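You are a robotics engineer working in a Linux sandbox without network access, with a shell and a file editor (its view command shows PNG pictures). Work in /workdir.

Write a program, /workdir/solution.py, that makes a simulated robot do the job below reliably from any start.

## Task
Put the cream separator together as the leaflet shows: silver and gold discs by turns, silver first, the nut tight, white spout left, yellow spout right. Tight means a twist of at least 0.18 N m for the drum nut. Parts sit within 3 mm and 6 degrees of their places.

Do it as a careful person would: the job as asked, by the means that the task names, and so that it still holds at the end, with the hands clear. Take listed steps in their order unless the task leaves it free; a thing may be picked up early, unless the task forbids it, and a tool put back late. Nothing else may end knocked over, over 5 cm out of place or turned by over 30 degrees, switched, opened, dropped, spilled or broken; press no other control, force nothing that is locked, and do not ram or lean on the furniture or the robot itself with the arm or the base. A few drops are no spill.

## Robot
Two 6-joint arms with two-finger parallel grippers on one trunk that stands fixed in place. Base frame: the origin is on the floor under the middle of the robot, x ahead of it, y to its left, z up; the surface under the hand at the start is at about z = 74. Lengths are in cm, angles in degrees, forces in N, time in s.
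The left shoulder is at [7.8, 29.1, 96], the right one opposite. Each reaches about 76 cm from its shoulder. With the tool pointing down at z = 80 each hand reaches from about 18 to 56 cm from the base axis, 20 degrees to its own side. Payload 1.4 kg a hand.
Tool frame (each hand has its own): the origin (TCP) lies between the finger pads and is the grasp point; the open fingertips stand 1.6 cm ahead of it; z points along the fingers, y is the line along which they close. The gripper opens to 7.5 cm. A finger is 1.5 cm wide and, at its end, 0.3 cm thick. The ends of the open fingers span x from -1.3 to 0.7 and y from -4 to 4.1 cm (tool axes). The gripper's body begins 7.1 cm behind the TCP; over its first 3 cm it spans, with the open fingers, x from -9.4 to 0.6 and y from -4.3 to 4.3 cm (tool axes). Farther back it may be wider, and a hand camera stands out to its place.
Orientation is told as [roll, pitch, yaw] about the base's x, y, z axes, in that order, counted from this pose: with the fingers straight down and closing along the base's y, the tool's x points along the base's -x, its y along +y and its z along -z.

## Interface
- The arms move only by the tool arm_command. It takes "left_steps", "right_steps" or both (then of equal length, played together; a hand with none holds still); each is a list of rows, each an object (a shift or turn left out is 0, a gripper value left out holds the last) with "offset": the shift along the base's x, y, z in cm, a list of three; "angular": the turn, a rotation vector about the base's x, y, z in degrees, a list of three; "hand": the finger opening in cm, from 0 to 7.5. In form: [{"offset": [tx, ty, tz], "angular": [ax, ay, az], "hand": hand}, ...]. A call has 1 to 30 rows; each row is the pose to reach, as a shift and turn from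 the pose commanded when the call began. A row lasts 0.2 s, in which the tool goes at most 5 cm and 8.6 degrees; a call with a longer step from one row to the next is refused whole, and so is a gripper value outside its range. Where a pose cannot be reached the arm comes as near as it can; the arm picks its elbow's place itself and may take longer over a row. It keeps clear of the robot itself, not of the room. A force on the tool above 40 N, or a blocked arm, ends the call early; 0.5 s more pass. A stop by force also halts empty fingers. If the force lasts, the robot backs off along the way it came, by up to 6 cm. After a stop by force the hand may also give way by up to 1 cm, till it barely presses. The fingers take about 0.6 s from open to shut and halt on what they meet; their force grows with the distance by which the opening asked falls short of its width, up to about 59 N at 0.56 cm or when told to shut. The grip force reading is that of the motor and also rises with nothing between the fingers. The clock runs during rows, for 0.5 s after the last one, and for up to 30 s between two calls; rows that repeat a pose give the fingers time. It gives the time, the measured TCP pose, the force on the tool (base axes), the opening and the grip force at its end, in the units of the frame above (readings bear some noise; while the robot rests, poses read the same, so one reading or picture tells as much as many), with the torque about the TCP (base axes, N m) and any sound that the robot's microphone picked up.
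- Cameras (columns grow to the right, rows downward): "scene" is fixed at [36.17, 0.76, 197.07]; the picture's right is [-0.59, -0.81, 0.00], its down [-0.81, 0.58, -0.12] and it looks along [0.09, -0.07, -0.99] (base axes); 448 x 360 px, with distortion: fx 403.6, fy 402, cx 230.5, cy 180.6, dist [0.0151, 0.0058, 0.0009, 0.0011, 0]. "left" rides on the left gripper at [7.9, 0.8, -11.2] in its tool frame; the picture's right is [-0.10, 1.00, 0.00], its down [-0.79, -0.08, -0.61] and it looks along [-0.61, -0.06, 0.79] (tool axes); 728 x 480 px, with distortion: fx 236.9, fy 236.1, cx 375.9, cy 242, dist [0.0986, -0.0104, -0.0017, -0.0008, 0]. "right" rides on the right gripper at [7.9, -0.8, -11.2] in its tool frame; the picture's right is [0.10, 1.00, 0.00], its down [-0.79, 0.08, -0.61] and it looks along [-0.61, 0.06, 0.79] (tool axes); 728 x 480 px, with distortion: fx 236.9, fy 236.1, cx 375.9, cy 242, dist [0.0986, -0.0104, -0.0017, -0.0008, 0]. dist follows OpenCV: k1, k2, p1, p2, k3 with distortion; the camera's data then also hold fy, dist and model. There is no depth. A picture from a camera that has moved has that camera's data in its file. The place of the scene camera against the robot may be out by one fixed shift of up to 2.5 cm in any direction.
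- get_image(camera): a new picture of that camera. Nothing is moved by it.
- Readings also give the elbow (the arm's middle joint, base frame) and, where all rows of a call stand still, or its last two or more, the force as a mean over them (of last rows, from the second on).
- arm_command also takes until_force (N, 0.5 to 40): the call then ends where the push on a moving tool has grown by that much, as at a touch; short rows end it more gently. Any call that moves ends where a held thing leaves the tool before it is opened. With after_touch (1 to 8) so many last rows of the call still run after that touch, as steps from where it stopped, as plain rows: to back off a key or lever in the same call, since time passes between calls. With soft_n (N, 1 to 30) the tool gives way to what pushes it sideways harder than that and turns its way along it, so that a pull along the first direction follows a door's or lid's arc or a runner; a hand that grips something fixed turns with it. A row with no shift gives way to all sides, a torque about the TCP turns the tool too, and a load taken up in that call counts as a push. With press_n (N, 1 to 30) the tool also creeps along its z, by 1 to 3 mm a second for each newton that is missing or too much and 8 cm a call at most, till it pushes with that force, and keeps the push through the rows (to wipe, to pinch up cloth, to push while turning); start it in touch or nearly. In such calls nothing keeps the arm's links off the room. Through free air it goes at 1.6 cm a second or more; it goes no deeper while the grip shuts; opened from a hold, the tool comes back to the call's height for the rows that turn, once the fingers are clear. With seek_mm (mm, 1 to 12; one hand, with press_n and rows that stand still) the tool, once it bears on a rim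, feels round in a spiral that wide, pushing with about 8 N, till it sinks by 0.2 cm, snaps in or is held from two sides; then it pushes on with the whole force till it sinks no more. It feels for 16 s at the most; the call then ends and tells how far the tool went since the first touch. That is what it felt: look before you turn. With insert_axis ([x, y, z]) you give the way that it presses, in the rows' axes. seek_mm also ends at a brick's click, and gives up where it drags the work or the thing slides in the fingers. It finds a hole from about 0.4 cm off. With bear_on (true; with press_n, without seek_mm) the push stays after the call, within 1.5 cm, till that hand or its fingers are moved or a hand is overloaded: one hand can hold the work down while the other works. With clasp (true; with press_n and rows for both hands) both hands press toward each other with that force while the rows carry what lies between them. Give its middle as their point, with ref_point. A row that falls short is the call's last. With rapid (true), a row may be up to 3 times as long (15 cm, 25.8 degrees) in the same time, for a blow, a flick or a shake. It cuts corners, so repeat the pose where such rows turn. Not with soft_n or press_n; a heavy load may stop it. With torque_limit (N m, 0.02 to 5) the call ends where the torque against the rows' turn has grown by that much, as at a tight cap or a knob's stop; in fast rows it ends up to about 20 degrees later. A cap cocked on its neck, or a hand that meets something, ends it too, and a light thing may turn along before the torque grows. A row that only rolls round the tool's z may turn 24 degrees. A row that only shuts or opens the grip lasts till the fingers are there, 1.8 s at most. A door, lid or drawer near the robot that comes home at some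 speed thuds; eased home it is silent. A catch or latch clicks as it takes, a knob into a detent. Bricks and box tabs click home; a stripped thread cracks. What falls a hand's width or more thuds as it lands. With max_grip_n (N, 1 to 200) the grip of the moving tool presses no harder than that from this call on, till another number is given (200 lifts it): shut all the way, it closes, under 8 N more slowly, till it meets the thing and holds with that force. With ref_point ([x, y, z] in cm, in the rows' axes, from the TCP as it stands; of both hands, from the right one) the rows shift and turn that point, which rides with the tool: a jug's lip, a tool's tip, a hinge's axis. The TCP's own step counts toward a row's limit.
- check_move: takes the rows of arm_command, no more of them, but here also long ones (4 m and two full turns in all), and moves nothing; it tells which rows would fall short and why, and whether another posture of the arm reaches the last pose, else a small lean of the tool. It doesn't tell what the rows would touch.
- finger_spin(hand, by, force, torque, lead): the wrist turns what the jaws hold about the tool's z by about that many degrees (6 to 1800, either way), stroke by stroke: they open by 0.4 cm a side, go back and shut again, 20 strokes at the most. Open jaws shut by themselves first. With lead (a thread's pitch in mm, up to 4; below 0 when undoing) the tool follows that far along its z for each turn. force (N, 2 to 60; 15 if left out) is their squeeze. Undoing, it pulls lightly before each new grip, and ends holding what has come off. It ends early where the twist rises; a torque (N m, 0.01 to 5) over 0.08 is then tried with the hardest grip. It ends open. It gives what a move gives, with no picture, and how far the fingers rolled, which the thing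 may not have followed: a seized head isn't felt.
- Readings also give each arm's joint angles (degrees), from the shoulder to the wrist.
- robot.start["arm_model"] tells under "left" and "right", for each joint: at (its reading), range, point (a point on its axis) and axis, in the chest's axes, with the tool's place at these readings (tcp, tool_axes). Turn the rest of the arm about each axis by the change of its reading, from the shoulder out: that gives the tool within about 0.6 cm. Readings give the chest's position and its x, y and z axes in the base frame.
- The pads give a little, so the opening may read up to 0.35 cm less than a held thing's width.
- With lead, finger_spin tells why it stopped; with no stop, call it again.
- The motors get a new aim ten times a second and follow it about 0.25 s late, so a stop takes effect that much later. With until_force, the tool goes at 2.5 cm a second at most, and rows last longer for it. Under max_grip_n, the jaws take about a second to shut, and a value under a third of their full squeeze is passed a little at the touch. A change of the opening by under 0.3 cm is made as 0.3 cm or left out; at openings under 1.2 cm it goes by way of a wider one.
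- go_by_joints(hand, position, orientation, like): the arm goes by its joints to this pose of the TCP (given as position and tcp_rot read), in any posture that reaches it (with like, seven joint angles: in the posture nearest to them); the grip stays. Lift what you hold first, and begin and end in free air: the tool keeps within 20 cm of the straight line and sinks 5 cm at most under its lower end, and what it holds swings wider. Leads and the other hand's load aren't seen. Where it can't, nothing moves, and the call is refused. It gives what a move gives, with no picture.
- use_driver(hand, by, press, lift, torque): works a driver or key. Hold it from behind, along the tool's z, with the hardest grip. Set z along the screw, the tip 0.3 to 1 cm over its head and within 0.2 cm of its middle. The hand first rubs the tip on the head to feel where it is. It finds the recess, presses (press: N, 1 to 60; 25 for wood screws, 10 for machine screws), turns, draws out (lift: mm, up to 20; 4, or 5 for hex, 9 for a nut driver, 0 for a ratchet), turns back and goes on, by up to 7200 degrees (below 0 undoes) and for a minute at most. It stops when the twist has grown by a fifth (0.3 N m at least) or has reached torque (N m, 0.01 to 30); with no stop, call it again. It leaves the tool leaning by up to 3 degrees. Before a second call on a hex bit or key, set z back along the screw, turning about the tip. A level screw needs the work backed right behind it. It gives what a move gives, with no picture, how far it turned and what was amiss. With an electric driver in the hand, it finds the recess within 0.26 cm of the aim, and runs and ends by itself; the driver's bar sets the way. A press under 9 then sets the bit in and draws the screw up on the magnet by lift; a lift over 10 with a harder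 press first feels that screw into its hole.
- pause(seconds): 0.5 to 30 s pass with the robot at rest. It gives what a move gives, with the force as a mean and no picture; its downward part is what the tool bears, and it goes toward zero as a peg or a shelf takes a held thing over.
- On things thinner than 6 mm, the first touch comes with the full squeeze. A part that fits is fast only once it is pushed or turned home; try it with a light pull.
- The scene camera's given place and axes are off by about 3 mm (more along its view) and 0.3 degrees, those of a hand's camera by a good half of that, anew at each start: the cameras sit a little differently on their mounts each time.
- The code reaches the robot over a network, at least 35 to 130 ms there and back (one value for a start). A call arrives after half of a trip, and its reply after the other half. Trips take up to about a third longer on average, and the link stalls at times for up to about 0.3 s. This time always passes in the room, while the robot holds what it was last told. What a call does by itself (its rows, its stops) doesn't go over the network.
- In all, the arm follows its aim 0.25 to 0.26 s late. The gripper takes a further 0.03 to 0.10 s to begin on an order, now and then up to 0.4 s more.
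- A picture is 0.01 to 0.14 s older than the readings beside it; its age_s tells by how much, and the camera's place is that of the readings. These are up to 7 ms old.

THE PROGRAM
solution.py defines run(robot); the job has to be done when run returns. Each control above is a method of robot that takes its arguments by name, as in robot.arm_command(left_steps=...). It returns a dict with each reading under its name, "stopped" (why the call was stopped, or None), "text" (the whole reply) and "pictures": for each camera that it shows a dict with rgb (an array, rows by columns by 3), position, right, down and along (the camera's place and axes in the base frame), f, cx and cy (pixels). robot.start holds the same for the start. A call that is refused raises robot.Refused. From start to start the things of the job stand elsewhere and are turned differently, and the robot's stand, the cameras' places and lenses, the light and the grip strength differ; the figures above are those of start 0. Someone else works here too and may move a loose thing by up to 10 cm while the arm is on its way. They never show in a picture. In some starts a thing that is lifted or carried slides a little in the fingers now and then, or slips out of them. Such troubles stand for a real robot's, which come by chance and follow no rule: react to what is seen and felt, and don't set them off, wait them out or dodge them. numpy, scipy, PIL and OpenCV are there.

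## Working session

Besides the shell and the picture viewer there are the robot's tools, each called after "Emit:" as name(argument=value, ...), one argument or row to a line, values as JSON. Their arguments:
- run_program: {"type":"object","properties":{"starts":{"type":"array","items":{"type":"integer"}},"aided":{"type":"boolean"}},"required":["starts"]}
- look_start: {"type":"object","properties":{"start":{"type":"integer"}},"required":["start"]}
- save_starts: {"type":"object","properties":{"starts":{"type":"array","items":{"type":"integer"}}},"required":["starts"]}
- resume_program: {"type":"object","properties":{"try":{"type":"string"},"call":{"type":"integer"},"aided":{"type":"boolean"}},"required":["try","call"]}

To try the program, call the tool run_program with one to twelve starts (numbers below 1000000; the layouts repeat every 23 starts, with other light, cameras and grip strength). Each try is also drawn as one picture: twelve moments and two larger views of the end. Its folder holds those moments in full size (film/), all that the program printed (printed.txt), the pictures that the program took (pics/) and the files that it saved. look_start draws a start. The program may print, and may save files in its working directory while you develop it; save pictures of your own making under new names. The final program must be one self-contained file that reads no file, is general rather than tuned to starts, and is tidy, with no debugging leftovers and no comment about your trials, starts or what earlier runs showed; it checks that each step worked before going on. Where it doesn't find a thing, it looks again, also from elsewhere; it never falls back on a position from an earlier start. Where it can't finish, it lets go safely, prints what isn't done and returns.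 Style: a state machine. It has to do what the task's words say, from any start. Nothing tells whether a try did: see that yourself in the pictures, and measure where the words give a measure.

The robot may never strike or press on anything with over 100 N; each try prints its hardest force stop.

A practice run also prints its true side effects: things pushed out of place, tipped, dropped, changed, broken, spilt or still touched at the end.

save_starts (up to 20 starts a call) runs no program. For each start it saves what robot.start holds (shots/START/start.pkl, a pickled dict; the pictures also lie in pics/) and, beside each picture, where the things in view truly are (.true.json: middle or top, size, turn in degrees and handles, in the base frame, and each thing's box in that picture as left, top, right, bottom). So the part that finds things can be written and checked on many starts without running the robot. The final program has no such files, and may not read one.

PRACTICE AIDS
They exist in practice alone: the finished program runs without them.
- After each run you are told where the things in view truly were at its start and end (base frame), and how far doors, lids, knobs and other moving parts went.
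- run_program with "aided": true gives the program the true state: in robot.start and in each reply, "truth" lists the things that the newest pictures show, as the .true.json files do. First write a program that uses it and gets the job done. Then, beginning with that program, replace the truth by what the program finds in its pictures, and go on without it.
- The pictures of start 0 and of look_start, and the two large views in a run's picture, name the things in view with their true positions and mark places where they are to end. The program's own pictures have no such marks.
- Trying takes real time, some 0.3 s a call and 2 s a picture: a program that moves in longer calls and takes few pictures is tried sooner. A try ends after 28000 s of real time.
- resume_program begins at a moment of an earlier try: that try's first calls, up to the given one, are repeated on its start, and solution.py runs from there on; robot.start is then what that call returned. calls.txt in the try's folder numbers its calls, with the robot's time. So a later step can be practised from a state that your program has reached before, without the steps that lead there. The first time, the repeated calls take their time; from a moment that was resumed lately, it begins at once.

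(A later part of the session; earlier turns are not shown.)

```bash
cd /workdir; sed -n 1,340p src/60_job.py
```

```text
# ---------------------------------------------------------------- the job

# Where each hand first looks from: the TCP, and the tool's lean, its swing from straight outward and its roll.
SURVEY = {
    "left": [((33, 20, 100), 5, 0, 0), ((29, 40, 99), 0, 0, 0), ((38, 42, 96), 10, 0, 50), ((48, 40, 96), 25, 0, 0),
             ((52, 26, 93), 30, 0, -35), ((42, 26, 93), 5, 0, -60), ((50, 14, 94), 30, 0, 25), ((38, 2, 98), 20, 0, 0),
             ((42, -4, 97), 40, 15, -25)],
    "right": [((32, -24, 100), 5, 0, 0), ((33, -46, 98), 5, 0, 0), ((44, -52, 96), 25, 0, -45), ((54, -48, 96), 35, 0, 0),
              ((58, -32, 92), 35, 0, 35), ((46, -30, 94), 10, 0, 60), ((50, -14, 96), 30, 0, -25), ((38, -8, 100), 15, 0, 0),
              ((42, 0, 97), 40, -15, 25)],
}
PATIENCE = 8        # how many troubles one step may bring before the job is given up


def aside(kind):
    """The step of setting a part down on a free place."""
    return Step(kind, 0, LIFT)


def proud(shape, pose, seat):
    """How far the highest side of a part's base stands over its seat."""
    return pose.p[2] - seat + min(shape.radius, 5.5) * np.hypot(*pose.axis[:2])


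class Job:
    """The state machine. Each state is a method that returns the next one."""

    def __init__(self, robot):
        self.robot = robot
        self.arms = self.left, self.right = Arm(robot, "left"), Arm(robot, "right")
        self.arm = None             # the arm that is out; the other one is parked
        self.loose = []             # the parts on the table
        self.stack = []             # the stand and the parts on it
        self.holders = []           # the pegs that the parts came on
        self.spots = []             # flat places where parts have stood
        self.lost = []              # parts that are no longer where they were
        self.floor = None           # where the stand can be
        self.strokes = 0            # how often the stand was pulled
        self.plan = None            # the arm, the part and the grip of the next pick
        self.step = None            # where the part is to go, over ...
        self.axis = None            # ... this pose of the stand or of a spot,
        self.turn = 0               # ... turned by so much
        self.misses = 0             # how often the part in the hand has missed its seat
        self.twists = []            # the wrist's torque after each stroke in which the nut turned freely
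        self.tight = False
        self.troubles = Counter()   # by the height of the stack
        self.state = self.survey

    def run(self):
        while self.state:
            try:
                self.state = self.state()
            except (Trouble, self.robot.Refused) as trouble:
                print(f"{self.state.__name__}: {trouble}")
                self.troubles[len(self.stack)] += 1
                self.state = self.recover if self.troubles[len(self.stack)] < PATIENCE + 6 else self.report

    # ---- getting about

    @property
    def stand(self):
        return self.stack[0]

    def things(self, *without):
        return [t for t in self.loose + self.stack if t not in without]

    def bodies(self, *without):
        return [t.body for t in self.things(*without)] + self.holders

    def travel(self, arm, goal, hold=2):
        """Takes an arm to some readings; the other one makes room first."""
        if goal is None:
            raise Trouble(f"the {arm.hand} arm can't reach its goal")
        if self.arm not in (arm, None):
            self.park(self.arm)
        self.arm = arm
        if arm.adrift:
            arm.take_up()
        stopped = arm.follow(plan_way(arm, goal, self.bodies()), 2.2 if arm.load else 3.0, hold=hold)
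        if stopped:
            raise Trouble(f"the {arm.hand} arm was stopped on its way: {stopped}")

    def park(self, arm):
        self.arm = arm
        self.travel(arm, arm.solve(Pose((28, 44 * arm.side, 103), tool_axes(32 * arm.side, 5))), 0)
        self.arm = None

    def withdraw(self, arm):
        """Draws the open fingers back from what they held, the clearest way that the arm can go."""
        tool, bodies, options = arm.pose, self.bodies(), []
        inward = -level(arm.outward(tool.p))
        for way in (-tool.axis, UP, unit(UP + inward), unit(UP + 2 * inward)):
            goals = [arm.solve(tool.shifted(far * way), 2.5) for far in (1.5, 3, 5)]
            if all(q is not None for q in goals):
                options.append((min(0.2, *(gap(arm.balls(q), bodies) for q in goals)) - 0.01 * len(options), way))
        if options:
            arm.move(tool.shifted(5 * max(options, key=lambda option: option[0])[1]), 1.2, hold=2)

    # ---- looking

    def view_of(self, arm, thing, **how):
        """A picture of a thing from a good place."""
        points = thing.pose(thing.shape.skin(14))
        self.travel(arm, plan_vantage(arm, points, self.bodies(), 13 + 1.3 * thing.shape.extent, **how), 3)
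        return arm.look()

    def overview(self, arm):
        """Pictures of an arm's side of the table."""
        for place, tilt, swing, roll in SURVEY[arm.hand]:
            goal = arm.solve(Pose(place, tool_axes(arm.outward(place) + swing, tilt, roll)))
            if goal is not None and gap(arm.balls(goal), self.bodies()) > 3:
                self.travel(arm, goal, 3)
                yield arm.look()

    def nearest_arm(self, thing):
        return min(self.arms, key=lambda arm: np.linalg.norm(thing.pose.p - arm.points[0]))

    def measure(self, arm, thing, doubt, reach):
        """Measures a thing's place and turn anew from two sides. Returns whether it showed."""
        views = [self.view_of(arm, thing, swing=swing, rise=35) for swing in (-35, 35)]
        fits = [fit for view in views if (fit := refit(view, thing, self.things(), doubt, reach))]
        if not fits:
            return False
        thing.pose = fuse(fits)
        if thing.shape.lines:
            find_turn([(fit.view, Pose(fit.pose.p, thing.pose.R)) for fit in fits], thing, self.things())
            thing.pose = fuse([Fit(fit.view, [(thing.shape, Pose())], Pose(fit.pose.p, thing.pose.R), spread(0.3, 0.2, 0.3, 3),
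                                   fit.hiders, True) for fit in fits])
        return True

    def lose(self, thing, why):
        """Notes that a thing has to be looked for."""
        self.loose = [t for t in self.loose if t is not thing]
        self.stack = [t for t in self.stack if t is not thing]
        self.lost.append(thing)
        return Trouble(f"the {thing.kind} {why}")

    def sight_load(self, view, reach):
        """Measures how the part sits in the hand."""
        arm, thing = view.arm, view.arm.load
        thing.pose = arm.pose * arm.hold
        fit = arm.holds() and (refit(view, thing, self.stack, spread(0.3, 0.3, 4, 2), reach, True)
                               or refit_slid(view, thing, self.stack))
        if not fit:
            raise Trouble(f"the {thing.kind} doesn't show in the hand")
        hold = arm.pose.inverse() * fit.pose
        note('  in hand', hold.p - arm.hold.p, np.degrees(turn_vector(hold.R @ arm.hold.R.T)), 'm %.2f w %.0f o %.2f' % (fit.match, fit.weight, arm.opening), level=1)
        thing.pose, arm.hold = fit.pose, hold

    def sight_stack(self, view, kinds, hiders=(), reach=0.0):
        """Where the stand is by the look of some parts of the stack, or None. The stack's parts are shifted there."""
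        back = self.stand.pose.inverse()
        seen = [t for t in self.stack if t.kind in kinds]
        hiders = [t.body for t in self.stack if t not in seen] + list(hiders)
        guesses = [self.stand.pose]
        for thing in seen if reach else ():
            others = hiders + [t.body for t in seen if t is not thing]
            guesses.append(self.stand.pose.shifted(align(view, *thing.body, reach, 0.5, others)[0].p - thing.pose.p))
        fit = max((Fit(view, [(t.shape, back * t.pose) for t in seen], guess, spread(0.5, 0.2, 0.3), hiders) for guess in guesses),
                  key=lambda f: f.match)
        note('  stack', fit.pose.p - self.stand.pose.p, 'lean %.1f m %.2f w %.0f' % (angle_between(UP, fit.pose.axis), fit.match, fit.weight), np.sqrt(np.diag(fit.doubt))[:3], level=1)
        if fit.match < 0.4:
            return None
        middle = seen[-1].pose(seen[-1].shape.middle)
        for thing in self.stack:
            thing.pose = thing.pose.shifted(((fit.pose * back)(middle) - middle) * [1, 1, 0])
        return fit.pose

    def sight_top(self, view, step):
        """The fit of the stack's newest part in a picture, and its pose from the stand."""
        thing = self.stack[-1]
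        axis = self.sight_stack(view, step.bases) or self.stand.pose
        guess, hiders = axis * self.stand.pose.inverse() * thing.pose, [t.body for t in self.stack[:-1]]
        fits = [Fit(view, [(thing.shape, Pose())], guess, spread(0.1, 0.4, 2, 3), hiders, True)]
        if fits[0].match < 0.55:
            fits.append(Fit(view, [(thing.shape, Pose())], guess, spread(0.5, 0.8, 8, 3), hiders, True, WIDE_BLURS))
        fit = max(fits, key=lambda f: f.match - 0.08 * fits.index(f))
        return fit, axis.inverse() * fit.pose

    # ---- states: finding the parts

    def survey(self):
        """Looks over the table, finds the parts and calibrates the arms on them."""
        views = []
        self.park(self.right)
        for arm in self.arms:
            arm.grip(7.5) if arm.opening < 7.3 else None
            views += self.overview(arm)
            arm.find_fingers([view for view in views if view.arm is arm])
        things = work_out(self.arms, views)
        for thing in things:
            thing.sightings = []
        self.stack = [t for t in things if t.kind == "stand"]
        self.loose = [t for t in things if t.kind != "stand"]
        if not self.stack:
            raise Trouble("the stand wasn't found")
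        self.holders = [(HOLDERS[t.kind], Pose([*t.pose.p[:2], REST[t.kind]])) for t in self.loose if t.kind in HOLDERS]
        self.spots = [Pose(t.pose.p) for t in things if t.kind not in HOLDERS and t.shape.radius > 2.8 and t.pose.axis[2] > 0.999]
        self.floor = Floor(views, self.stand)
        note('found', len(things), [(t.kind, t.pose.p.round(1).tolist(), round(angle_between(UP, t.pose.axis))) for t in things], level=1)
        return self.choose

    def search(self):
        """Looks for a part that is missing: round where it last was, then all over the table."""
        thing = self.lost.pop(0)
        for view in itertools.chain(self.views_round(thing), *map(self.overview, self.arms)):
            sightings = detect(view, thing.kind, self.things(), rests=resting_poses(thing.kind))
            for found in gather(sightings, self.things(), 2.0):
                self.loose.append(found)
                found.sightings = []
                if self.measure(self.nearest_arm(found), found, spread(0.8, 0.8, 4), 1.0):
                    note('refound', found.kind, found.pose.p, found.pose.axis, 'from', thing.pose.p)
                    if found.kind == "stand":
                        self.stack = [self.loose.pop()]
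                    return self.choose
                self.loose.pop()
        raise Trouble(f"the {thing.kind} wasn't found")

    def views_round(self, thing):
        """Pictures of the table round the place where a thing last was."""
        if thing.pose.p.any():
            arm = self.nearest_arm(thing)
            points = np.array([(*(thing.pose.p + 11 * level(a))[:2], TRAY) for a in range(0, 360, 30)])
            for swing in (0, -40, 40):
                self.travel(arm, plan_vantage(arm, points, self.bodies(), 27, swing, 55), 3)
                yield arm.look()

    def choose(self):
        """Decides what comes next, and how the part is to be gripped."""
        if self.troubles[len(self.stack)] >= PATIENCE or len(self.stack) > len(STEPS):
            return self.finish
        if self.lost:
            return self.search
        if not self.stack:
            return self.survey
        if self.floor:
            return self.move_stand
        if self.stack[-1].kind == "nut" and not self.tight:
            return self.reach_nut
        step = STEPS[len(self.stack) - 1]
        parts = [t for t in self.loose if t.kind == step.kind]
        if not parts:
            self.lost.append(Thing(step.kind, Pose()))
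            return self.search
        if any(self.plan_shift(*shut_in) for shut_in in self.shut_in_by(step)):
            return self.pick
        self.step, self.axis = step, self.stand.pose
        self.plan = self.plan_pick(parts, step, self.axis, self.bodies)
        if self.plan or any(self.plan_shift(thing, step, []) for thing in parts):
            return self.pick
        raise self.lose(parts[0], "can't be gripped where it was seen")

    def plan_pick(self, parts, step, axis, bodies_without):
        """The arm, the part and the grip with which to do a step, or None."""
        for arm, thing in sorted(itertools.product(self.arms, parts), key=lambda p: np.linalg.norm(p[1].pose.p - p[0].points[0])):
            grip = plan_grip(arm, thing, step, axis, bodies_without(thing))
            if grip:
                return arm, thing, grip
        return None

    def shut_in_by(self, step):
        """The parts near the stand that no hand could take after a step, each with its step and the bodies to come."""
        for later in STEPS[len(self.stack):] if SHAPES[step.kind].radius > 5 else ():
            coming = [(SHAPES[s.kind], self.stand.pose * Pose(UP * s.seat, spin(s.turn or 0)))
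                      for s in STEPS[len(self.stack) - 1:STEPS.index(later)] if s.kind != "float"]
            for thing in [t for t in self.loose if t.kind == later.kind and np.linalg.norm(t.pose.p - self.stand.pose.p) < 30]:
                gone = [t for t in self.loose if t.kind in [s.kind for s in STEPS[:STEPS.index(later)]]]
                if not self.plan_pick([thing], later, self.stand.pose, lambda t: self.bodies(t, *gone) + coming):
                    yield thing, later, coming

    def free_spots(self, thing):
        """The flat places where a part could stand well clear of the others, nearest first."""
        spots = [spot for spot in self.spots if gap(placed(thing.shape.balls, spot.shifted(UP)), self.bodies(thing), 0) > 1.0]
        return sorted(spots, key=lambda spot: np.linalg.norm(spot.p - thing.pose.p))

    def plan_shift(self, thing, step, coming):
        """Plans to move a part to a spot from which it can be taken for its step. Returns whether there is one."""
        for spot in self.free_spots(thing) if thing.kind not in HOLDERS else ():
            if self.plan_pick([Thing(thing.kind, spot)], step, self.stand.pose, lambda _: self.bodies(thing) + coming):
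                self.step, self.axis = aside(thing.kind), spot
                self.plan = self.plan_pick([thing], self.step, spot, self.bodies)
                if self.plan:
                    return True
        return False

    # ---- states: bringing the stand within reach

    def move_stand(self):
        """Pulls the stand by its rim toward the place that both hands reach, with the crank at the back."""
        stand, pinch, stroke = self.stand, PINCHES["stand"], None
        stand.pose = Pose(stand.pose.p, spin(stand.pose.yaw))
        self.strokes += 1
        there = np.linalg.norm(stand.pose.p[:2] - self.floor.goal) < 1.2 + 0.2 * self.strokes
        if not (there and abs(stand.pose.yaw) < 2 + 0.1 * self.strokes) and self.strokes < 16:
            self.floor.chart(self.bodies(stand))
            stroke = plan_stroke(self.arms, self.floor, stand, self.bodies(stand))
        if not stroke:
            note('stand at', stand.pose.p, stand.pose.yaw, 'goal', self.floor.goal, 'strokes', self.strokes - 1)
            self.floor = None
            return self.choose
        arm, grip, poses = stroke
        note('stroke', arm.hand, stand.pose.p, stand.pose.yaw, '->', poses[-1].p, poses[-1].yaw, 'tilt', angle_between(-UP, grip.axis), level=1)
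        self.reach_for(arm, stand, grip)
        arm.grip(0, pinch.force)
        self.drag(arm, poses)
        arm.grip(pinch.opening)
        self.withdraw(arm)
        if not self.measure(arm, stand, spread(1.5, 0.2, 0.5), 3.0):
            raise self.lose(stand, "isn't where it was pulled to")
        note('stand', stand.pose.p, stand.pose.yaw, level=1)
        return self.move_stand

    def drag(self, arm, poses):
        """Draws the pinched stand through some poses. The pull grows with the lag; it lifts a little and holds the stand upright."""
        hold, pull, lift = poses[0].inverse() * arm.pose, np.zeros(3), 6.0
        swing = wrap(poses[-1].yaw - poses[0].yaw)
        stride = int(np.clip(1.2 / np.linalg.norm((poses[1] * hold).p - (poses[0] * hold).p), 1, 4))
        tools = [pose * hold for pose in poses[::stride]]
        tools[-1] = poses[-1] * Pose(R=spin(np.sign(swing) * max(3.5 - abs(swing) / 12, 0))) * hold
        for i in range(1, len(tools) + 3):
            last = min(i, len(tools) - 1)
            force = pull + 8 * unit(tools[last].p - tools[last - 1].p)
            if arm.follow(arm.line(tools[last])[-1:], 1.0, np.r_[force + lift * UP, cross(-3 * UP, force)]):
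                break
            miss = (tools[last].p - arm.pose.p) * [1, 1, 0]
            note('  miss', tools[last].p - arm.pose.p, np.degrees(turn_vector(tools[last].R @ arm.pose.R.T)), 'F', arm.force, force, lift, arm.opening, level=1)
            moved = arm.pose * hold.inverse()
            upright = Pose(poses[0].p, spin(moved.yaw))
            self.stand.pose = upright.shifted((arm.pose.p - (upright * hold).p + 6 * (UP - moved.axis)) * [1, 1, 0])
            if i >= len(tools) - 1 and np.linalg.norm(miss) < 0.5:
                break
            pull += 3 * miss
            pull *= min(1, 13 / (np.linalg.norm(pull) + 1e-6))
            lift = np.clip(lift + 0.5 * (arm.force[2] + 5), 0, 20)
        arm.glide(self.stand.pose * hold, 0.6)
        note('by hand', self.stand.pose.p, self.stand.pose.yaw, level=1)

    # ---- states: moving a part
```

```bash
cd /workdir; sed -n 341,660p src/60_job.py; cat dev/rec.py dev/pic.py
```

```text
    def reach_for(self, arm, thing, grip):
        """Brings the open fingers round a thing, looking at it on the way."""
        self.travel(arm, arm.solve(backed(thing.pose * grip, BACK_OFF), 2.5))
        arm.grip(PINCHES[thing.kind].opening)
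        for back, reach in ((2.8, 1.2), (0, 0)):
            fit = refit(arm.look(), thing, self.things(), spread(0.6, 0.15, 1.5, 2), reach, True)
            if not fit:
                raise self.lose(thing, "isn't where it was")
            note('  seen', thing.kind, fit.pose.p - thing.pose.p, 'm %.2f' % fit.match, 'lean %.1f' % angle_between(fit.pose.axis, UP), level=1)
            thing.pose = fit.pose
            if back:
                arm.settle(backed(thing.pose * grip, back), 0.15)
        stopped = arm.glide(thing.pose * grip, 0.8, until_force=14)
        miss = arm.pose.p - (thing.pose * grip).p
        note('  at grip', miss, stopped, level=1)
        if stopped or np.linalg.norm(miss) > 0.5:
            raise Trouble(f"the fingers didn't get round the {thing.kind}")

    def pick(self):
        """Takes the part and lifts it."""
        arm, thing, grip = self.plan
        note('pick', thing.kind, arm.hand, thing.pose.p, 'tilt', angle_between(-UP, grip.axis), '' if self.step.bases else 'ASIDE', level=1)
        pinch = PINCHES[thing.kind]
        self.reach_for(arm, thing, grip)
        hold = arm.pose.inverse() * thing.pose
        arm.grip(0, pinch.force)
        note('  width', arm.opening, level=1)
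        if not max(pinch.width - 0.45, 0.1) < arm.opening < pinch.width + (0.9 if pinch.offset else 0.25):
            raise Trouble(f"the fingers shut to {arm.opening:.1f} cm on the {thing.kind}")
        self.loose.remove(thing)
        arm.load, arm.hold, self.misses = thing, hold.shifted([0, grip.inverse().p[1] - hold.p[1], 0]), 0
        self.lift(arm)
        self.sight_load(arm.look(), 0.5)
        return self.carry

    def lift(self, arm):
        """Raises the part straight up, clear of the pegs or of the stack."""
        place = self.stand.pose.inverse()((arm.pose * arm.hold).p)
        clear = STEPS[len(self.stack) - 1].entry + HOVER if np.hypot(*place[:2]) < 4 else LIFT + max(REST[arm.load.kind], TRAY) - TABLE
        if place[2] < clear:
            arm.move(arm.pose.shifted((clear - place[2]) * UP), 0.7)
            arm.move(arm.pose.shifted(0.3 * UP), hold=2)

    def tool_for(self, height):
        """The tool's pose that holds the part on the axis at some height; after a miss, a little to one side."""
        side = 0.15 * (self.misses > 1 or self.misses and self.step.twist) * level(140 * self.misses)
        return self.axis * Pose(side + UP * height, spin(self.turn)) * self.arm.hold.inverse()

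    def carry(self):
        """Brings the part over its place."""
        arm, step = self.arm, self.step
        if step.bases:
            self.axis = self.stand.pose
        setting = plan_setting(arm, step, arm.hold, self.axis, self.bodies())
        if not setting:
            raise Trouble(f"the {step.kind} can't be set down as it is held")
        self.turn = setting[1]
        self.travel(arm, arm.solve(self.tool_for(step.entry + HOVER), 2.5))
        return self.line_up if step.bases else self.lower

    def sight(self, reach=0.0):
        """The pose of the part in the hand from the stack's axis, by one picture."""
        view = self.arm.look()
        self.sight_load(view, reach)
        hiders = [self.arm.load.body]
        axis = self.sight_stack(view, self.step.bases, hiders, reach) or self.sight_stack(view, self.step.bases, hiders, 3.0)
        if not axis:
            raise Trouble("the stack isn't where it was")
        self.axis = axis
        return axis.inverse() * self.arm.load.pose

    def aim(self, height, reach=0.0):
        """Corrects the hand until the part is seen on the stack's axis."""
        for attempt in range(4):
            seen = self.sight(0.0 if attempt else reach)
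            note('  lined', seen.p - UP * height, 'lean', angle_between(UP, seen.axis), level=1)
            self.arm.settle(self.tool_for(height), point=self.arm.hold.p)
            if np.hypot(*seen.p[:2]) < 0.3 and angle_between(UP, seen.axis) < 2.5:
                return

    def line_up(self):
        """Lines the part up over the stack."""
        if self.misses > 4:
            raise Trouble(f"the {self.step.kind} doesn't go onto its seat")
        self.aim(self.step.entry + HOVER, 0.7)
        return self.start_thread if self.step.twist else self.lower

    def descend(self, height, end):
        """Lowers the part between two heights till it bears on something. Returns the height that it got to."""
        arm, reached = self.arm, height
        while height > end + 0.01:
            height = max(height - (1.2 if height > self.step.seat + 2 else 0.4), end)
            arm.move(self.tool_for(height), 0.5)
            reached = (self.axis.inverse() * arm.pose)(arm.hold.p)[2]
            note('  low %.2f' % height, (self.axis.inverse() * arm.pose)(arm.hold.p), arm.force, level=1)
            if arm.force[2] > 6 - WEIGHTS.get(self.step.kind, 0) / 2 or reached - height > 0.8:
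                break
        return reached

    def lower(self):
        """Lowers the part onto its seat, and makes sure that it hasn't caught on the way."""
        arm, step = self.arm, self.step
        height, near = step.entry + HOVER, step.seat + (step.drop or 1.5)
        if step.drop or step.bases and height > near + 2:
            height = self.descend(height, near)
            if height > near + 0.6:
                return self.missed
            if step.drop:
                return self.let_go
            self.aim(near)
        reached = self.descend(height, step.seat - 0.7)
        if not step.bases:
            return self.let_go
        seen = self.sight()
        note('lowered', step.kind, 'felt %.2f' % (reached - step.seat), 'seen', seen.p - UP * step.seat, 'proud %.2f' % proud(arm.load.shape, seen, step.seat), level=1)
        return self.let_go if proud(arm.load.shape, seen, step.seat) < 0.45 else self.missed

    def missed(self):
        """Raises a part that has caught on a rim, to try again."""
        note('MISSED', self.step.kind, self.misses)
        self.misses += 1
        self.lift(self.arm)
        return self.line_up

    def start_thread(self):
        """Feels the nut onto the spindle and gives it its first twist."""
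        arm, step = self.arm, self.step
        arm.move(self.tool_for(step.entry + 0.2), 0.5)
        sunk = arm.seek()
        felt = (self.axis.inverse() * arm.pose)(arm.hold.p)
        note('  seek', sunk, felt, level=1)
        if not (0.3 < sunk < 0.9 and felt[2] < step.seat + 0.35 or felt[2] < step.seat + 0.05):
            return self.missed
        self.misses, self.turn = 0, self.turn - step.twist
        self.axis = self.axis * Pose(felt * [1, 1, 0])
        arm.move(self.tool_for(felt[2] - 0.1), 1.0)
        return self.let_go

    def let_go(self):
        """Opens the fingers and draws the hand back."""
        arm, thing, step = self.arm, self.arm.load, self.step
        arm.follow([arm.q])
        thing.pose = (self.stand.pose if step.bases else self.axis) * Pose(UP * step.seat, spin(self.turn))
        arm.load = None
        (self.stack if step.bases else self.loose).append(thing)
        arm.grip(min(PINCHES[thing.kind].width + 1.2, 7.5))
        self.withdraw(arm)
        return self.check if step.bases else self.choose

    def check(self):
        """Looks whether the part sits where it belongs, from up to three places; if it doesn't, it is taken again."""
        arm, thing, step = self.arm, self.stack[-1], self.step
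        for swing in (None, -30, 30):
            fit, seen = self.sight_top(arm.look() if swing is None else self.view_of(arm, thing, swing=swing), step)
            off = 0 if step.turn is None else wrap(seen.yaw - step.turn, thing.shape.period)
            note('placed', thing.kind, seen.p - UP * step.seat, 'lean %.1f off %.1f m %.2f w %.0f' % (angle_between(UP, seen.axis), off, fit.match, fit.weight), level=1 if swing is None else 0)
            sits = proud(thing.shape, seen, step.seat) < 0.4 and np.hypot(*seen.p[:2]) < 0.45
            if fit.match > 0.45 and sits and abs(off) < (4 if thing.shape.period == 360 else 12):
                thing.pose = self.stand.pose * Pose(UP * step.seat, spin(seen.yaw))
                return self.choose
        if fit.match < 0.45:
            raise self.lose(thing, "doesn't show on the stack")
        thing.pose = self.stand.pose * seen
        self.loose.append(self.stack.pop())
        raise Trouble(f"the {thing.kind} doesn't sit right")

    # ---- states: screwing the nut down

    def nut_tool(self, azimuth, over=0.0):
        """The tool's pose for a grip on the nut."""
        arm, tilt, _ = self.plan
        return self.axis * Pose(UP * (self.nut_height + over)) * grip_pose(PINCHES["nut"], azimuth, tilt, 1)

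    @property
    def nut_height(self):
        return self.stack[-1].pose.p[2] - self.stand.pose.p[2]

    def sight_nut(self, reach=0.0):
        """Measures where the spindle is, and how far down the nut is on it."""
        view, nut = self.arm.look(), self.stack[-1]
        self.axis = self.sight_stack(view, ("hood",), reach=reach)
        if not self.axis:
            raise Trouble("the drum isn't where it was")
        guess = self.axis * self.stand.pose.inverse() * nut.pose
        fit = Fit(view, [(nut.shape, Pose())], guess, spread(0.04, 0.3, 0.5), [t.body for t in self.stack[:-1]])
        if fit.match > 0.45:
            nut.pose = self.stand.pose * Pose(UP * max(self.axis.inverse()(fit.pose.p)[2], NUT_SEAT))
        note('  nut', self.axis.inverse()(fit.pose.p), fit.match, level=1)

    def reach_nut(self):
        """Brings the open fingers of the hand that can turn it best round the nut."""
        self.axis = self.stand.pose
        self.plan = plan_turning(self.arms, self.axis, self.bodies(self.stack[-1]))
        if not self.plan:
            raise Trouble("no hand can turn the nut")
        arm, tilt, azimuths = self.plan
        note('turning', arm.hand, tilt, azimuths[0], azimuths[-1], level=1)
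        self.travel(arm, arm.solve(self.nut_tool(azimuths[0], 2.5), 2.5))
        arm.grip(PINCHES["nut"].opening)
        self.sight_nut(0.8)
        arm.settle(self.nut_tool(azimuths[0], 1.6))
        return self.run_down

    def sweep(self, azimuths):
        """Turns the hand about the spindle."""
        tools = [self.nut_tool(azimuth) for azimuth in azimuths]
        stopped = self.arm.follow([q for a, b in zip([self.arm.pose] + tools, tools) for q in self.arm.line(b, a)[-1:]], 4.0, hold=1)
        if stopped:
            raise Trouble(f"the hand was stopped at the nut: {stopped}")

    def grip_nut(self, force):
        arm, _, azimuths = self.plan
        self.sight_nut()
        arm.settle(self.nut_tool(azimuths[0]))
        arm.grip(0, force)
        if abs(arm.opening - PINCHES["nut"].width + 0.05) > 0.3:
            raise Trouble(f"the fingers shut to {arm.opening:.1f} cm on the nut")

    def loose_nut(self):
        """Lets the nut go, and takes the hand back for the next stroke."""
        arm, _, azimuths = self.plan
        arm.follow([arm.q])
        arm.grip(PINCHES["nut"].opening)
        self.sweep([a for a in azimuths[::-1] if wrap(a - (self.axis.inverse() * arm.pose).yaw + 180) > 0] or azimuths[:1])

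    def run_down(self):
        """One stroke with a light grip, which slides on the nut once it bears on the hood."""
        arm, _, azimuths = self.plan
        if len(self.twists) * (azimuths[0] - azimuths[-1]) > 12 * 360:
            raise self.lose(self.stack[-1], "doesn't run down its thread")
        self.grip_nut(22)
        self.sweep(azimuths[1:])
        twist = arm.torque[2]
        note('  stroke', len(self.twists), 'T %.2f h %.2f' % (twist, self.nut_height), arm.force, arm.opening, level=1)
        bears = len(self.twists) > 1 and twist > np.median(self.twists) + 0.12
        self.twists.append(twist)
        self.loose_nut()
        return self.tighten if bears or self.nut_height < NUT_SEAT + 0.03 else self.run_down

    def tighten(self):
        """One stroke in small steps with the hardest grip, till the twist is well over what is asked."""
        arm, _, azimuths = self.plan
        self.grip_nut(200)
        azimuth, twist = azimuths[0], 0.0
        while azimuth > azimuths[-1] and twist < NUT_TORQUE:
            azimuth -= 2 if twist > 0.1 else 5
            self.sweep([azimuth])
            twist = arm.torque[2] - np.median(self.twists)
            note('  tighten', azimuth, twist, arm.force, arm.opening, level=1)
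        self.loose_nut()
        if twist < NUT_TORQUE:
            return self.run_down
        self.sight_nut()
        if self.nut_height > NUT_SEAT + 0.3:
            raise Trouble("the nut is stiff before it is down")
        note('tight', len(self.twists), 'strokes, free %.2f, twist %.2f, h %.2f' % (np.median(self.twists), twist, self.nut_height))
        self.tight = True
        self.withdraw(arm)
        return self.choose

    # ---- states: troubles and the end

    def recover(self):
        """After a trouble: puts down what the hand still holds, or else opens it and gets it clear."""
        arm = self.arm
        if arm and arm.holds():
            return self.put_aside if self.troubles[len(self.stack)] < PATIENCE + 3 else self.set_down
        if arm and arm.load:
            arm.load.pose = arm.pose * arm.hold
            self.lost.append(arm.load)
            arm.load = None
        if arm:
            arm.follow([arm.q])
            arm.grip(min(arm.opening + 1.5, 7.5))
            if gap(arm.balls(arm.q), self.bodies()) < 2.5:
                self.withdraw(arm)
        return self.choose

    def put_aside(self):
        """Takes the part in the hand to a free place, to be gripped anew."""
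        arm, thing = self.arm, self.arm.load
        self.lift(arm)
        self.step, self.misses = aside(thing.kind), 0
        for self.axis in self.free_spots(thing):
            if plan_setting(arm, self.step, arm.hold, self.axis, self.bodies()):
                return self.carry
        return self.set_down

    def set_down(self):
        """Lowers the part just as it is held till it touches, and lets it go."""
        arm, thing = self.arm, self.arm.load
        height = placed(thing.shape.balls, arm.pose * arm.hold)[:, 2].min() - TABLE
        arm.glide(arm.pose.shifted(-(height + 0.5) * UP), 0.7, until_force=7)
        thing.pose, arm.load = arm.pose * arm.hold, None
        self.lost.append(thing)
        return self.recover

    def finish(self):
        """Takes the hands clear."""
        if self.arm:
            self.park(self.arm)
        return self.report

    def report(self):
        """Says what isn't done."""
        left = [step.kind for step in STEPS[max(len(self.stack) - 1, 0):]] + ["tightening the nut"] * (not self.tight)
        print("Not done: " + ", ".join(left) if left else "The cream separator is put together.")
        return None


def run(robot):
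    Job(robot).run()


import pickle, time, os, sys, glob, traceback, types
np.set_printoptions(suppress=True, linewidth=200, precision=2)
LOG=open('log.txt','w')
def note(*a,level=0):
    s=' '.join('%.2f'%x if isinstance(x,float) else str(x) for x in a)
    LOG.write('%d %s\n'%(len(REC.log)+REC.base,s));LOG.flush()
    if level==0: print(s)
class Rec:
    """dev only: records calls and pictures"""
    def __init__(s, robot):
        s.r=robot; s.start=robot.start; s.Refused=robot.Refused; s.log=[]; s.pics=[]; s.last=robot.start; s.base=0
    def __getattr__(s, name):
        def f(**k):
            r=getattr(s.r,name)(**k)
            if 'left_position' in r: s.last=r
            s.log.append((name,k,{a:b for a,b in r.items() if a!='pictures'}))
            if name=='get_image': s.pics.append(dict(cam=k['camera'],pic=r['pictures'][k['camera']],truth=r.get('truth'),call=len(s.log)+s.base,read={a:b for a,b in s.last.items() if a not in('pictures','truth')}))
            return r
        return f
    def save(s, **more):
        pickle.dump(dict(log=s.log,pics=s.pics,start=s.start,**more),open('data.pkl','wb'))
class Pk(pickle.Pickler):
    def persistent_id(s,o):
        if o is REC: return 'robot'
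        if isinstance(o,type) and o.__name__ in CLASSES: return 'c:'+o.__name__
        if isinstance(o,Shape):
            for k,v in SHAPES.items():
                if v is o: return 's:'+k
            for k,v in HOLDERS.items():
                if v is o: return 'h:'+k
class Upk(pickle.Unpickler):
    def persistent_load(s,i):
        return REC if i=='robot' else globals()[i[2:]] if i[0]=='c' else (SHAPES if i[0]=='s' else HOLDERS)[i[2:]]
CLASSES=('Job','Arm','Thing','Pose','View','Floor','Fit','Trace','Sighting','Step','Pinch')
_look=Arm.look
def look(self):
    v=_look(self);p=REC.pics[-1];p.update(pose=(v.pose.p,v.pose.R),tool=(self.pose.p,self.pose.R),opening=self.opening,state=JOB.state.__name__,n=len(JOB.stack),
        things=[(t.kind,t.pose.p,t.pose.R) for t in JOB.things()],held=self.load and (self.load.kind,self.hold.p,self.hold.R));v.index=len(REC.pics)-1
    return v
Arm.look=look
_fit=Fit.__init__
def fitinit(self,view,group,*a,**k):
    _fit(self,view,group,*a,**k)
    if hasattr(view,'index') and JOB.state.__name__!='survey': REC.pics[view.index].setdefault('fits',[]).append((round(self.match,2),np.vstack([t.pixels for t in self.traces]).astype(np.float32)))
Fit.__init__=fitinit
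_send=Arm.send
LAG=[]
def send(self,path,*a,**k):
    r=_send(self,path,*a,**k)
    if self.load and not r and JOB.state.__name__ in('carry','line_up'):
        tool,pts,ax=self.chain(self.q);LAG.append((self.load.kind,np.cross(ax,(tool*self.hold)(self.load.shape.middle)-pts)[:,2]/100/STIFFNESS,self.sent-self.q))
    return r
Arm.send=send
RESUME=None;STOP=None;HOOK=None
def run(robot):
    global REC,JOB
    REC=Rec(robot)
    if RESUME:
        f=glob.glob('/workdir/runs/%s*/ck_%d.pkl'%RESUME)[0];JOB=Upk(open(f,'rb')).load();REC.base=RESUME[1]
    else: JOB=Job(REC)
    job=JOB
    if HOOK: HOOK(job)
    _set=Job.__setattr__
    def setter(self,k,v):
        _set(self,k,v)
        if k=='state' and v:
            n=len(REC.log)+REC.base;Pk(open('ck_%d.pkl'%n,'wb')).dump(self);note('STATE',v.__name__,len(self.stack),'pic',len(REC.pics),level=1)
            if STOP and STOP(self): _set(self,k,None)
    Job.__setattr__=setter
    try: job.run()
    except Exception: print(traceback.format_exc()[-900:])
    REC.save(lag=LAG);print('calls',len(REC.log),'pics',len(REC.pics),'cpu %.0f'%time.process_time())
import sys,pickle,cv2,numpy as np,glob
# pic.py run idx,.. [scale cols x0,y0,x1,y1] : pictures with fitted traces
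d=pickle.load(open(glob.glob('/workdir/runs/'+sys.argv[1]+'*/data.pkl')[0],'rb'))
A=sys.argv+[None]*5
idx=[int(x) for x in A[2].split(',')];sc=float(A[3] or 1);cols=int(A[4] or 2);box=[int(x) for x in (A[5] or '0,0,728,330').split(',')]
ims=[]
for i in idx:
    p=d['pics'][i];im=p['pic']['rgb'][:,:,::-1]
    if im.shape[1]!=728: im=np.pad(im,((0,120),(0,280),(0,0)))
    im=cv2.resize((255*(im[box[1]:box[3],box[0]:box[2]]/255.)**.8).astype(np.uint8),None,fx=sc,fy=sc,interpolation=cv2.INTER_CUBIC)
    F=p.get('fits',[]) if not A[6] else []
    for (m,px),c in zip(F[-3:],[(255,0,255),(0,255,0),(255,255,0)]):
        for u in (px-box[:2]+.5)*sc-.5: cv2.circle(im,(int(u[0]*8),int(u[1]*8)),7,c,-1,cv2.LINE_AA,3)
    cv2.putText(im,'%d %s %s'%(i,p.get('state',''),[float(f[0]) for f in F[-3:]]),(5,16),0,0.5,(0,255,0),2);ims.append(im)
while len(ims)%cols: ims.append(ims[0]*0)
cv2.imwrite('/workdir/tmp/a.png',np.vstack([np.hstack(ims[i:i+cols]) for i in range(0,len(ims),cols)]))
```

```bash
cd /workdir; ls runs | tail -5; d=$(ls -d runs/033*start1*); ls $d | head -20; awk '$1>=835' $d/log.txt | cut -c1-200; d=$(ls -d runs/033*start0*); awk '$1>=820' $d/log.txt | cut -c1-200 | head -70
```

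```text
031_start0
032_start0
033_start0
033_start1
033_start2
calls.txt
ck_118.pkl
ck_138.pkl
ck_149.pkl
ck_150.pkl
ck_158.pkl
ck_165.pkl
ck_168.pkl
ck_169.pkl
ck_180.pkl
ck_182.pkl
ck_186.pkl
ck_193.pkl
ck_196.pkl
ck_197.pkl
ck_207.pkl
ck_209.pkl
ck_215.pkl
ck_223.pkl
ck_226.pkl
835   low 24.20 [-0.07 -0.36 24.  ] [ 1.7  1.7 -1.4]
836   low 23.80 [-0.11 -0.1  23.91] [ 0.7  2.2 -1.6]
837   low 23.40 [ 0.03 -0.16 23.68] [ 0.1  1.2 -1.9]
838   low 23.00 [ 0.12 -0.09 23.19] [ 0.9  0.  -1.3]
839   low 22.60 [ 0.06 -0.06 22.93] [-0.2 -0.1  4.7]
840   in hand [ 0.   -0.01 -0.02] [ 0.06  0.   -0.04] m 0.80 w 204 o 0.39
840   stack [0.   0.12 0.05] lean 0.5 m 0.71 w 152 [0.07 0.1  0.1 ]
840 lowered bowl felt -0.17 seen [-0.01 -0.01  0.01] proud 0.04
840 STATE let_go 18 pic 181
843 STATE check 19 pic 181
844   stack [-0.17  0.03  0.13] lean 0.4 m 0.73 w 111 [0.08 0.12 0.14]
844 placed bowl [ 0.07  0.08 -0.19] lean 0.7 off 0.0 m 0.83 w 387
844 STATE choose 19 pic 182
844 STATE pick 19 pic 182
844 pick plug right [ 38.91 -24.98  74.87] tilt 35.00 
847   seen plug [ 0.61  0.12 -0.3 ] m 0.69 lean 0.6
851   seen plug [-0.32 -0.09  0.22] m 0.75 lean 0.4
852   at grip [-0.18 -0.2  -0.04] None
853   width 2.30
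856   in hand [ 0.08  0.16 -0.08] [-0.64 -0.52  0.45] m 0.83 w 78 o 2.28
856 STATE carry 19 pic 185
858 STATE line_up 19 pic 185
859   in hand [-0.2  -0.02  0.19] [ 0.16 -0.84 -0.09] m 0.78 w 78 o 2.28
859   stack [-0.21  0.08 -0.15] lean 0.8 m 0.78 w 392 [0.05 0.05 0.01]
859   lined [ 0.15 -0.18  0.21] lean 1.68
860 STATE lower 19 pic 186
861   low 26.10 [-0.15 -0.08 26.45] [0.8 0.5 4.1]
862   low 24.90 [ 0.94  0.86 26.23] [-1.  -0.6 10.8]
863   in hand [ 0.39 -0.06 -0.23] [ 0.33  2.1  -0.24] m 0.76 w 76 o 2.28
863   stack [-0.66 -0.03 -0.25] lean 1.1 m 0.77 w 377 [0.05 0.05 0.01]
863 lowered plug felt 2.18 seen [0.78 0.57 2.25] proud 2.28
863 STATE missed 19 pic 187
863 MISSED plug 0
865 STATE line_up 19 pic 187
866   in hand [ 0.07 -0.   -0.05] [0.   0.49 0.  ] m 0.78 w 80 o 2.28
866   stack [-0.21  0.16 -0.11] lean 0.7 m 0.75 w 362 [0.06 0.06 0.02]
866   lined [0.43 0.23 0.32] lean 0.77
868   in hand [ 0.16 -0.01 -0.14] [ 0.04  0.87 -0.03] m 0.78 w 82 o 2.28
868   stack [-0.51  0.22 -0.06] lean 0.8 m 0.76 w 381 [0.05 0.05 0.01]
868   lined [-0.12 -0.27 -0.03] lean 0.95
870 STATE lower 19 pic 189
871   low 26.10 [-0.2  -0.23 25.95] [0.7 0.4 1.3]
872   low 24.90 [-0.31 -0.3  24.75] [1.8 0.8 0.6]
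873   low 24.50 [-0.32 -0.36 24.19] [0.8 0.4 1.3]
874   low 24.10 [-0.41 -0.33 23.93] [0.4 0.6 1.7]
875   low 23.70 [-0.3  -0.4  23.88] [-1.  -0.3  5.3]
876   low 23.35 [-0.06 -0.19 23.74] [-2.4 -2.  10.3]
877   in hand [0.12 0.03 0.02] [-0.1   2.96  0.09] m 0.70 w 63 o 2.26
877   stack [-0.29  0.09 -0.22] lean 1.0 m 0.79 w 387 [0.04 0.04 0.01]
877 lowered plug felt -0.31 seen [-0.3  -0.23 -0.24] proud -0.19
877 STATE let_go 19 pic 190
880 STATE check 20 pic 190
881   stack [-0.39  0.15 -0.02] lean 0.8 m 0.80 w 385 [0.06 0.06 0.02]
881 placed plug [-0.02 -0.01 -0.32] lean 0.6 off 0.0 m 0.70 w 76
881 STATE choose 20 pic 191
881 STATE finish 20 pic 191
882 STATE report 20 pic 191
820   low 22.60 [-0.01 -0.12 23.12] [-1.2 -0.3  5.6]
821   in hand [-0.   -0.02 -0.02] [ 0.11  0.03 -0.06] m 0.80 w 244 o 0.40
821   stack [-0.25 -0.04  0.07] lean 0.6 m 0.80 w 152 [0.06 0.06 0.07]
821 lowered bowl felt 0.02 seen [ 0.03 -0.04 -0.01] proud 0.02
821 STATE let_go 18 pic 175
824 STATE check 19 pic 175
825   stack [-0.26  0.08  0.14] lean 0.5 m 0.76 w 85 [0.12 0.11 0.18]
825 placed bowl [ 0.21  0.1  -0.13] lean 0.3 off 0.0 m 0.79 w 414
825 STATE choose 19 pic 176
825 STATE pick 19 pic 176
825 pick plug right [ 40.24 -34.73  74.89] tilt 35.00 
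828   seen plug [ 0.67  0.1  -0.39] m 0.70 lean 0.4
830   seen plug [-0.3  -0.01  0.28] m 0.74 lean 0.0
831   at grip [-0.13 -0.03  0.1 ] None
832   width 2.29
835   in hand [-0.1  -0.03 -0.07] [ 0.48 -0.74 -0.34] m 0.84 w 79 o 2.29
835 STATE carry 19 pic 179
837 STATE line_up 19 pic 179
838   in hand [-0.31  0.06  0.3 ] [-0.18 -1.24  0.11] m 0.77 w 76 o 2.29
838   stack [-0.02  0.08 -0.06] lean 0.7 m 0.80 w 392 [0.05 0.05 0.02]
838   lined [-0.29 -0.16 -0.15] lean 1.39
840   in hand [ 0.08 -0.01 -0.09] [-0.02  0.39  0.02] m 0.77 w 76 o 2.29
840   stack [-0.31  0.03 -0.06] lean 0.7 m 0.76 w 390 [0.06 0.05 0.02]
840   lined [-0.17 -0.04  0.1 ] lean 0.37
841 STATE lower 19 pic 181
842   low 26.10 [-0.22 -0.06 26.41] [0.9 0.8 2.4]
843   low 24.90 [ 1.05  0.7  26.22] [-0.9 -1.2 11.2]
844   in hand [ 0.4   0.09 -0.22] [-0.43  2.19  0.34] m 0.77 w 76 o 2.29
844   stack [-0.45 -0.12 -0.17] lean 0.8 m 0.76 w 389 [0.05 0.05 0.01]
844 lowered plug felt 2.17 seen [0.68 0.58 2.23] proud 2.26
844 STATE missed 19 pic 182
844 MISSED plug 0
846 STATE line_up 19 pic 182
847   in hand [ 0.06  0.01 -0.06] [-0.04  0.16  0.03] m 0.78 w 78 o 2.29
847   stack [-0.27  0.07 -0.07] lean 0.7 m 0.76 w 361 [0.06 0.06 0.02]
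847   lined [0.57 0.49 0.38] lean 1.32
849   in hand [ 0.18 -0.02 -0.15] [ 0.08  1.03 -0.05] m 0.79 w 78 o 2.29
849   stack [-0.33  0.03 -0.05] lean 0.6 m 0.78 w 391 [0.05 0.05 0.01]
849   lined [-0.25 -0.17  0.14] lean 0.99
852   in hand [ 0.08 -0.   -0.08] [-0.01  0.37  0.01] m 0.77 w 78 o 2.29
852   stack [-0.26  0.07 -0.04] lean 0.6 m 0.79 w 396 [0.05 0.05 0.01]
852   lined [-0.18 -0.14 -0.12] lean 0.52
853 STATE lower 19 pic 185
854   low 26.10 [-0.33 -0.26 26.16] [-0.5 -0.6  1.4]
855   low 24.90 [-0.49 -0.26 24.91] [0.8 0.4 0.8]
856   low 24.50 [-0.54 -0.29 24.41] [ 0.1 -0.8 -0.1]
857   low 24.10 [-0.52 -0.37 24.14] [-0.5  0.4  1. ]
858   low 23.70 [-0.49 -0.34 23.89] [-2.1 -1.7  8.7]
859   in hand [0.   0.03 0.01] [-0.21  0.25  0.16] m 0.77 w 59 o 2.29
859   stack [-0.25  0.02 -0.08] lean 0.8 m 0.81 w 380 [0.04 0.04 0.01]
859 lowered plug felt -0.16 seen [-0.6  -0.29 -0.14] proud -0.12
859 STATE let_go 19 pic 186
862 STATE check 20 pic 186
863   stack [-0.36 -0.   -0.05] lean 0.6 m 0.81 w 399 [0.06 0.06 0.02]
863 placed plug [ 0.03 -0.06 -0.15] lean 0.5 off 0.0 m 0.24 w 76
865   stack [-0.13 -0.05 -0.04] lean 0.6 m 0.79 w 361 [0.07 0.05 0.02]
865 placed plug [-0.01 -0.01  0.29] lean 0.3 off 0.0 m 0.17 w 88
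867   stack [-0.39  0.17 -0.05] lean 0.6 m 0.79 w 362 [0.06 0.07 0.02]
867 placed plug [ 0.04 -0.01  0.27] lean 0.8 off 0.0 m 0.24 w 88
867 STATE recover 19 pic 189
869 STATE choose 19 pic 189
869 STATE search 19 pic 189
904 STATE recover 19 pic 205
906 STATE choose 19 pic 205
906 STATE pick 19 pic 205
906 pick plug right [ 22.71 -16.18  74.72] tilt 35.00 
909 STATE recover 19 pic 206
912 STATE choose 19 pic 206
912 STATE search 19 pic 206
912 STATE recover 19 pic 206
```

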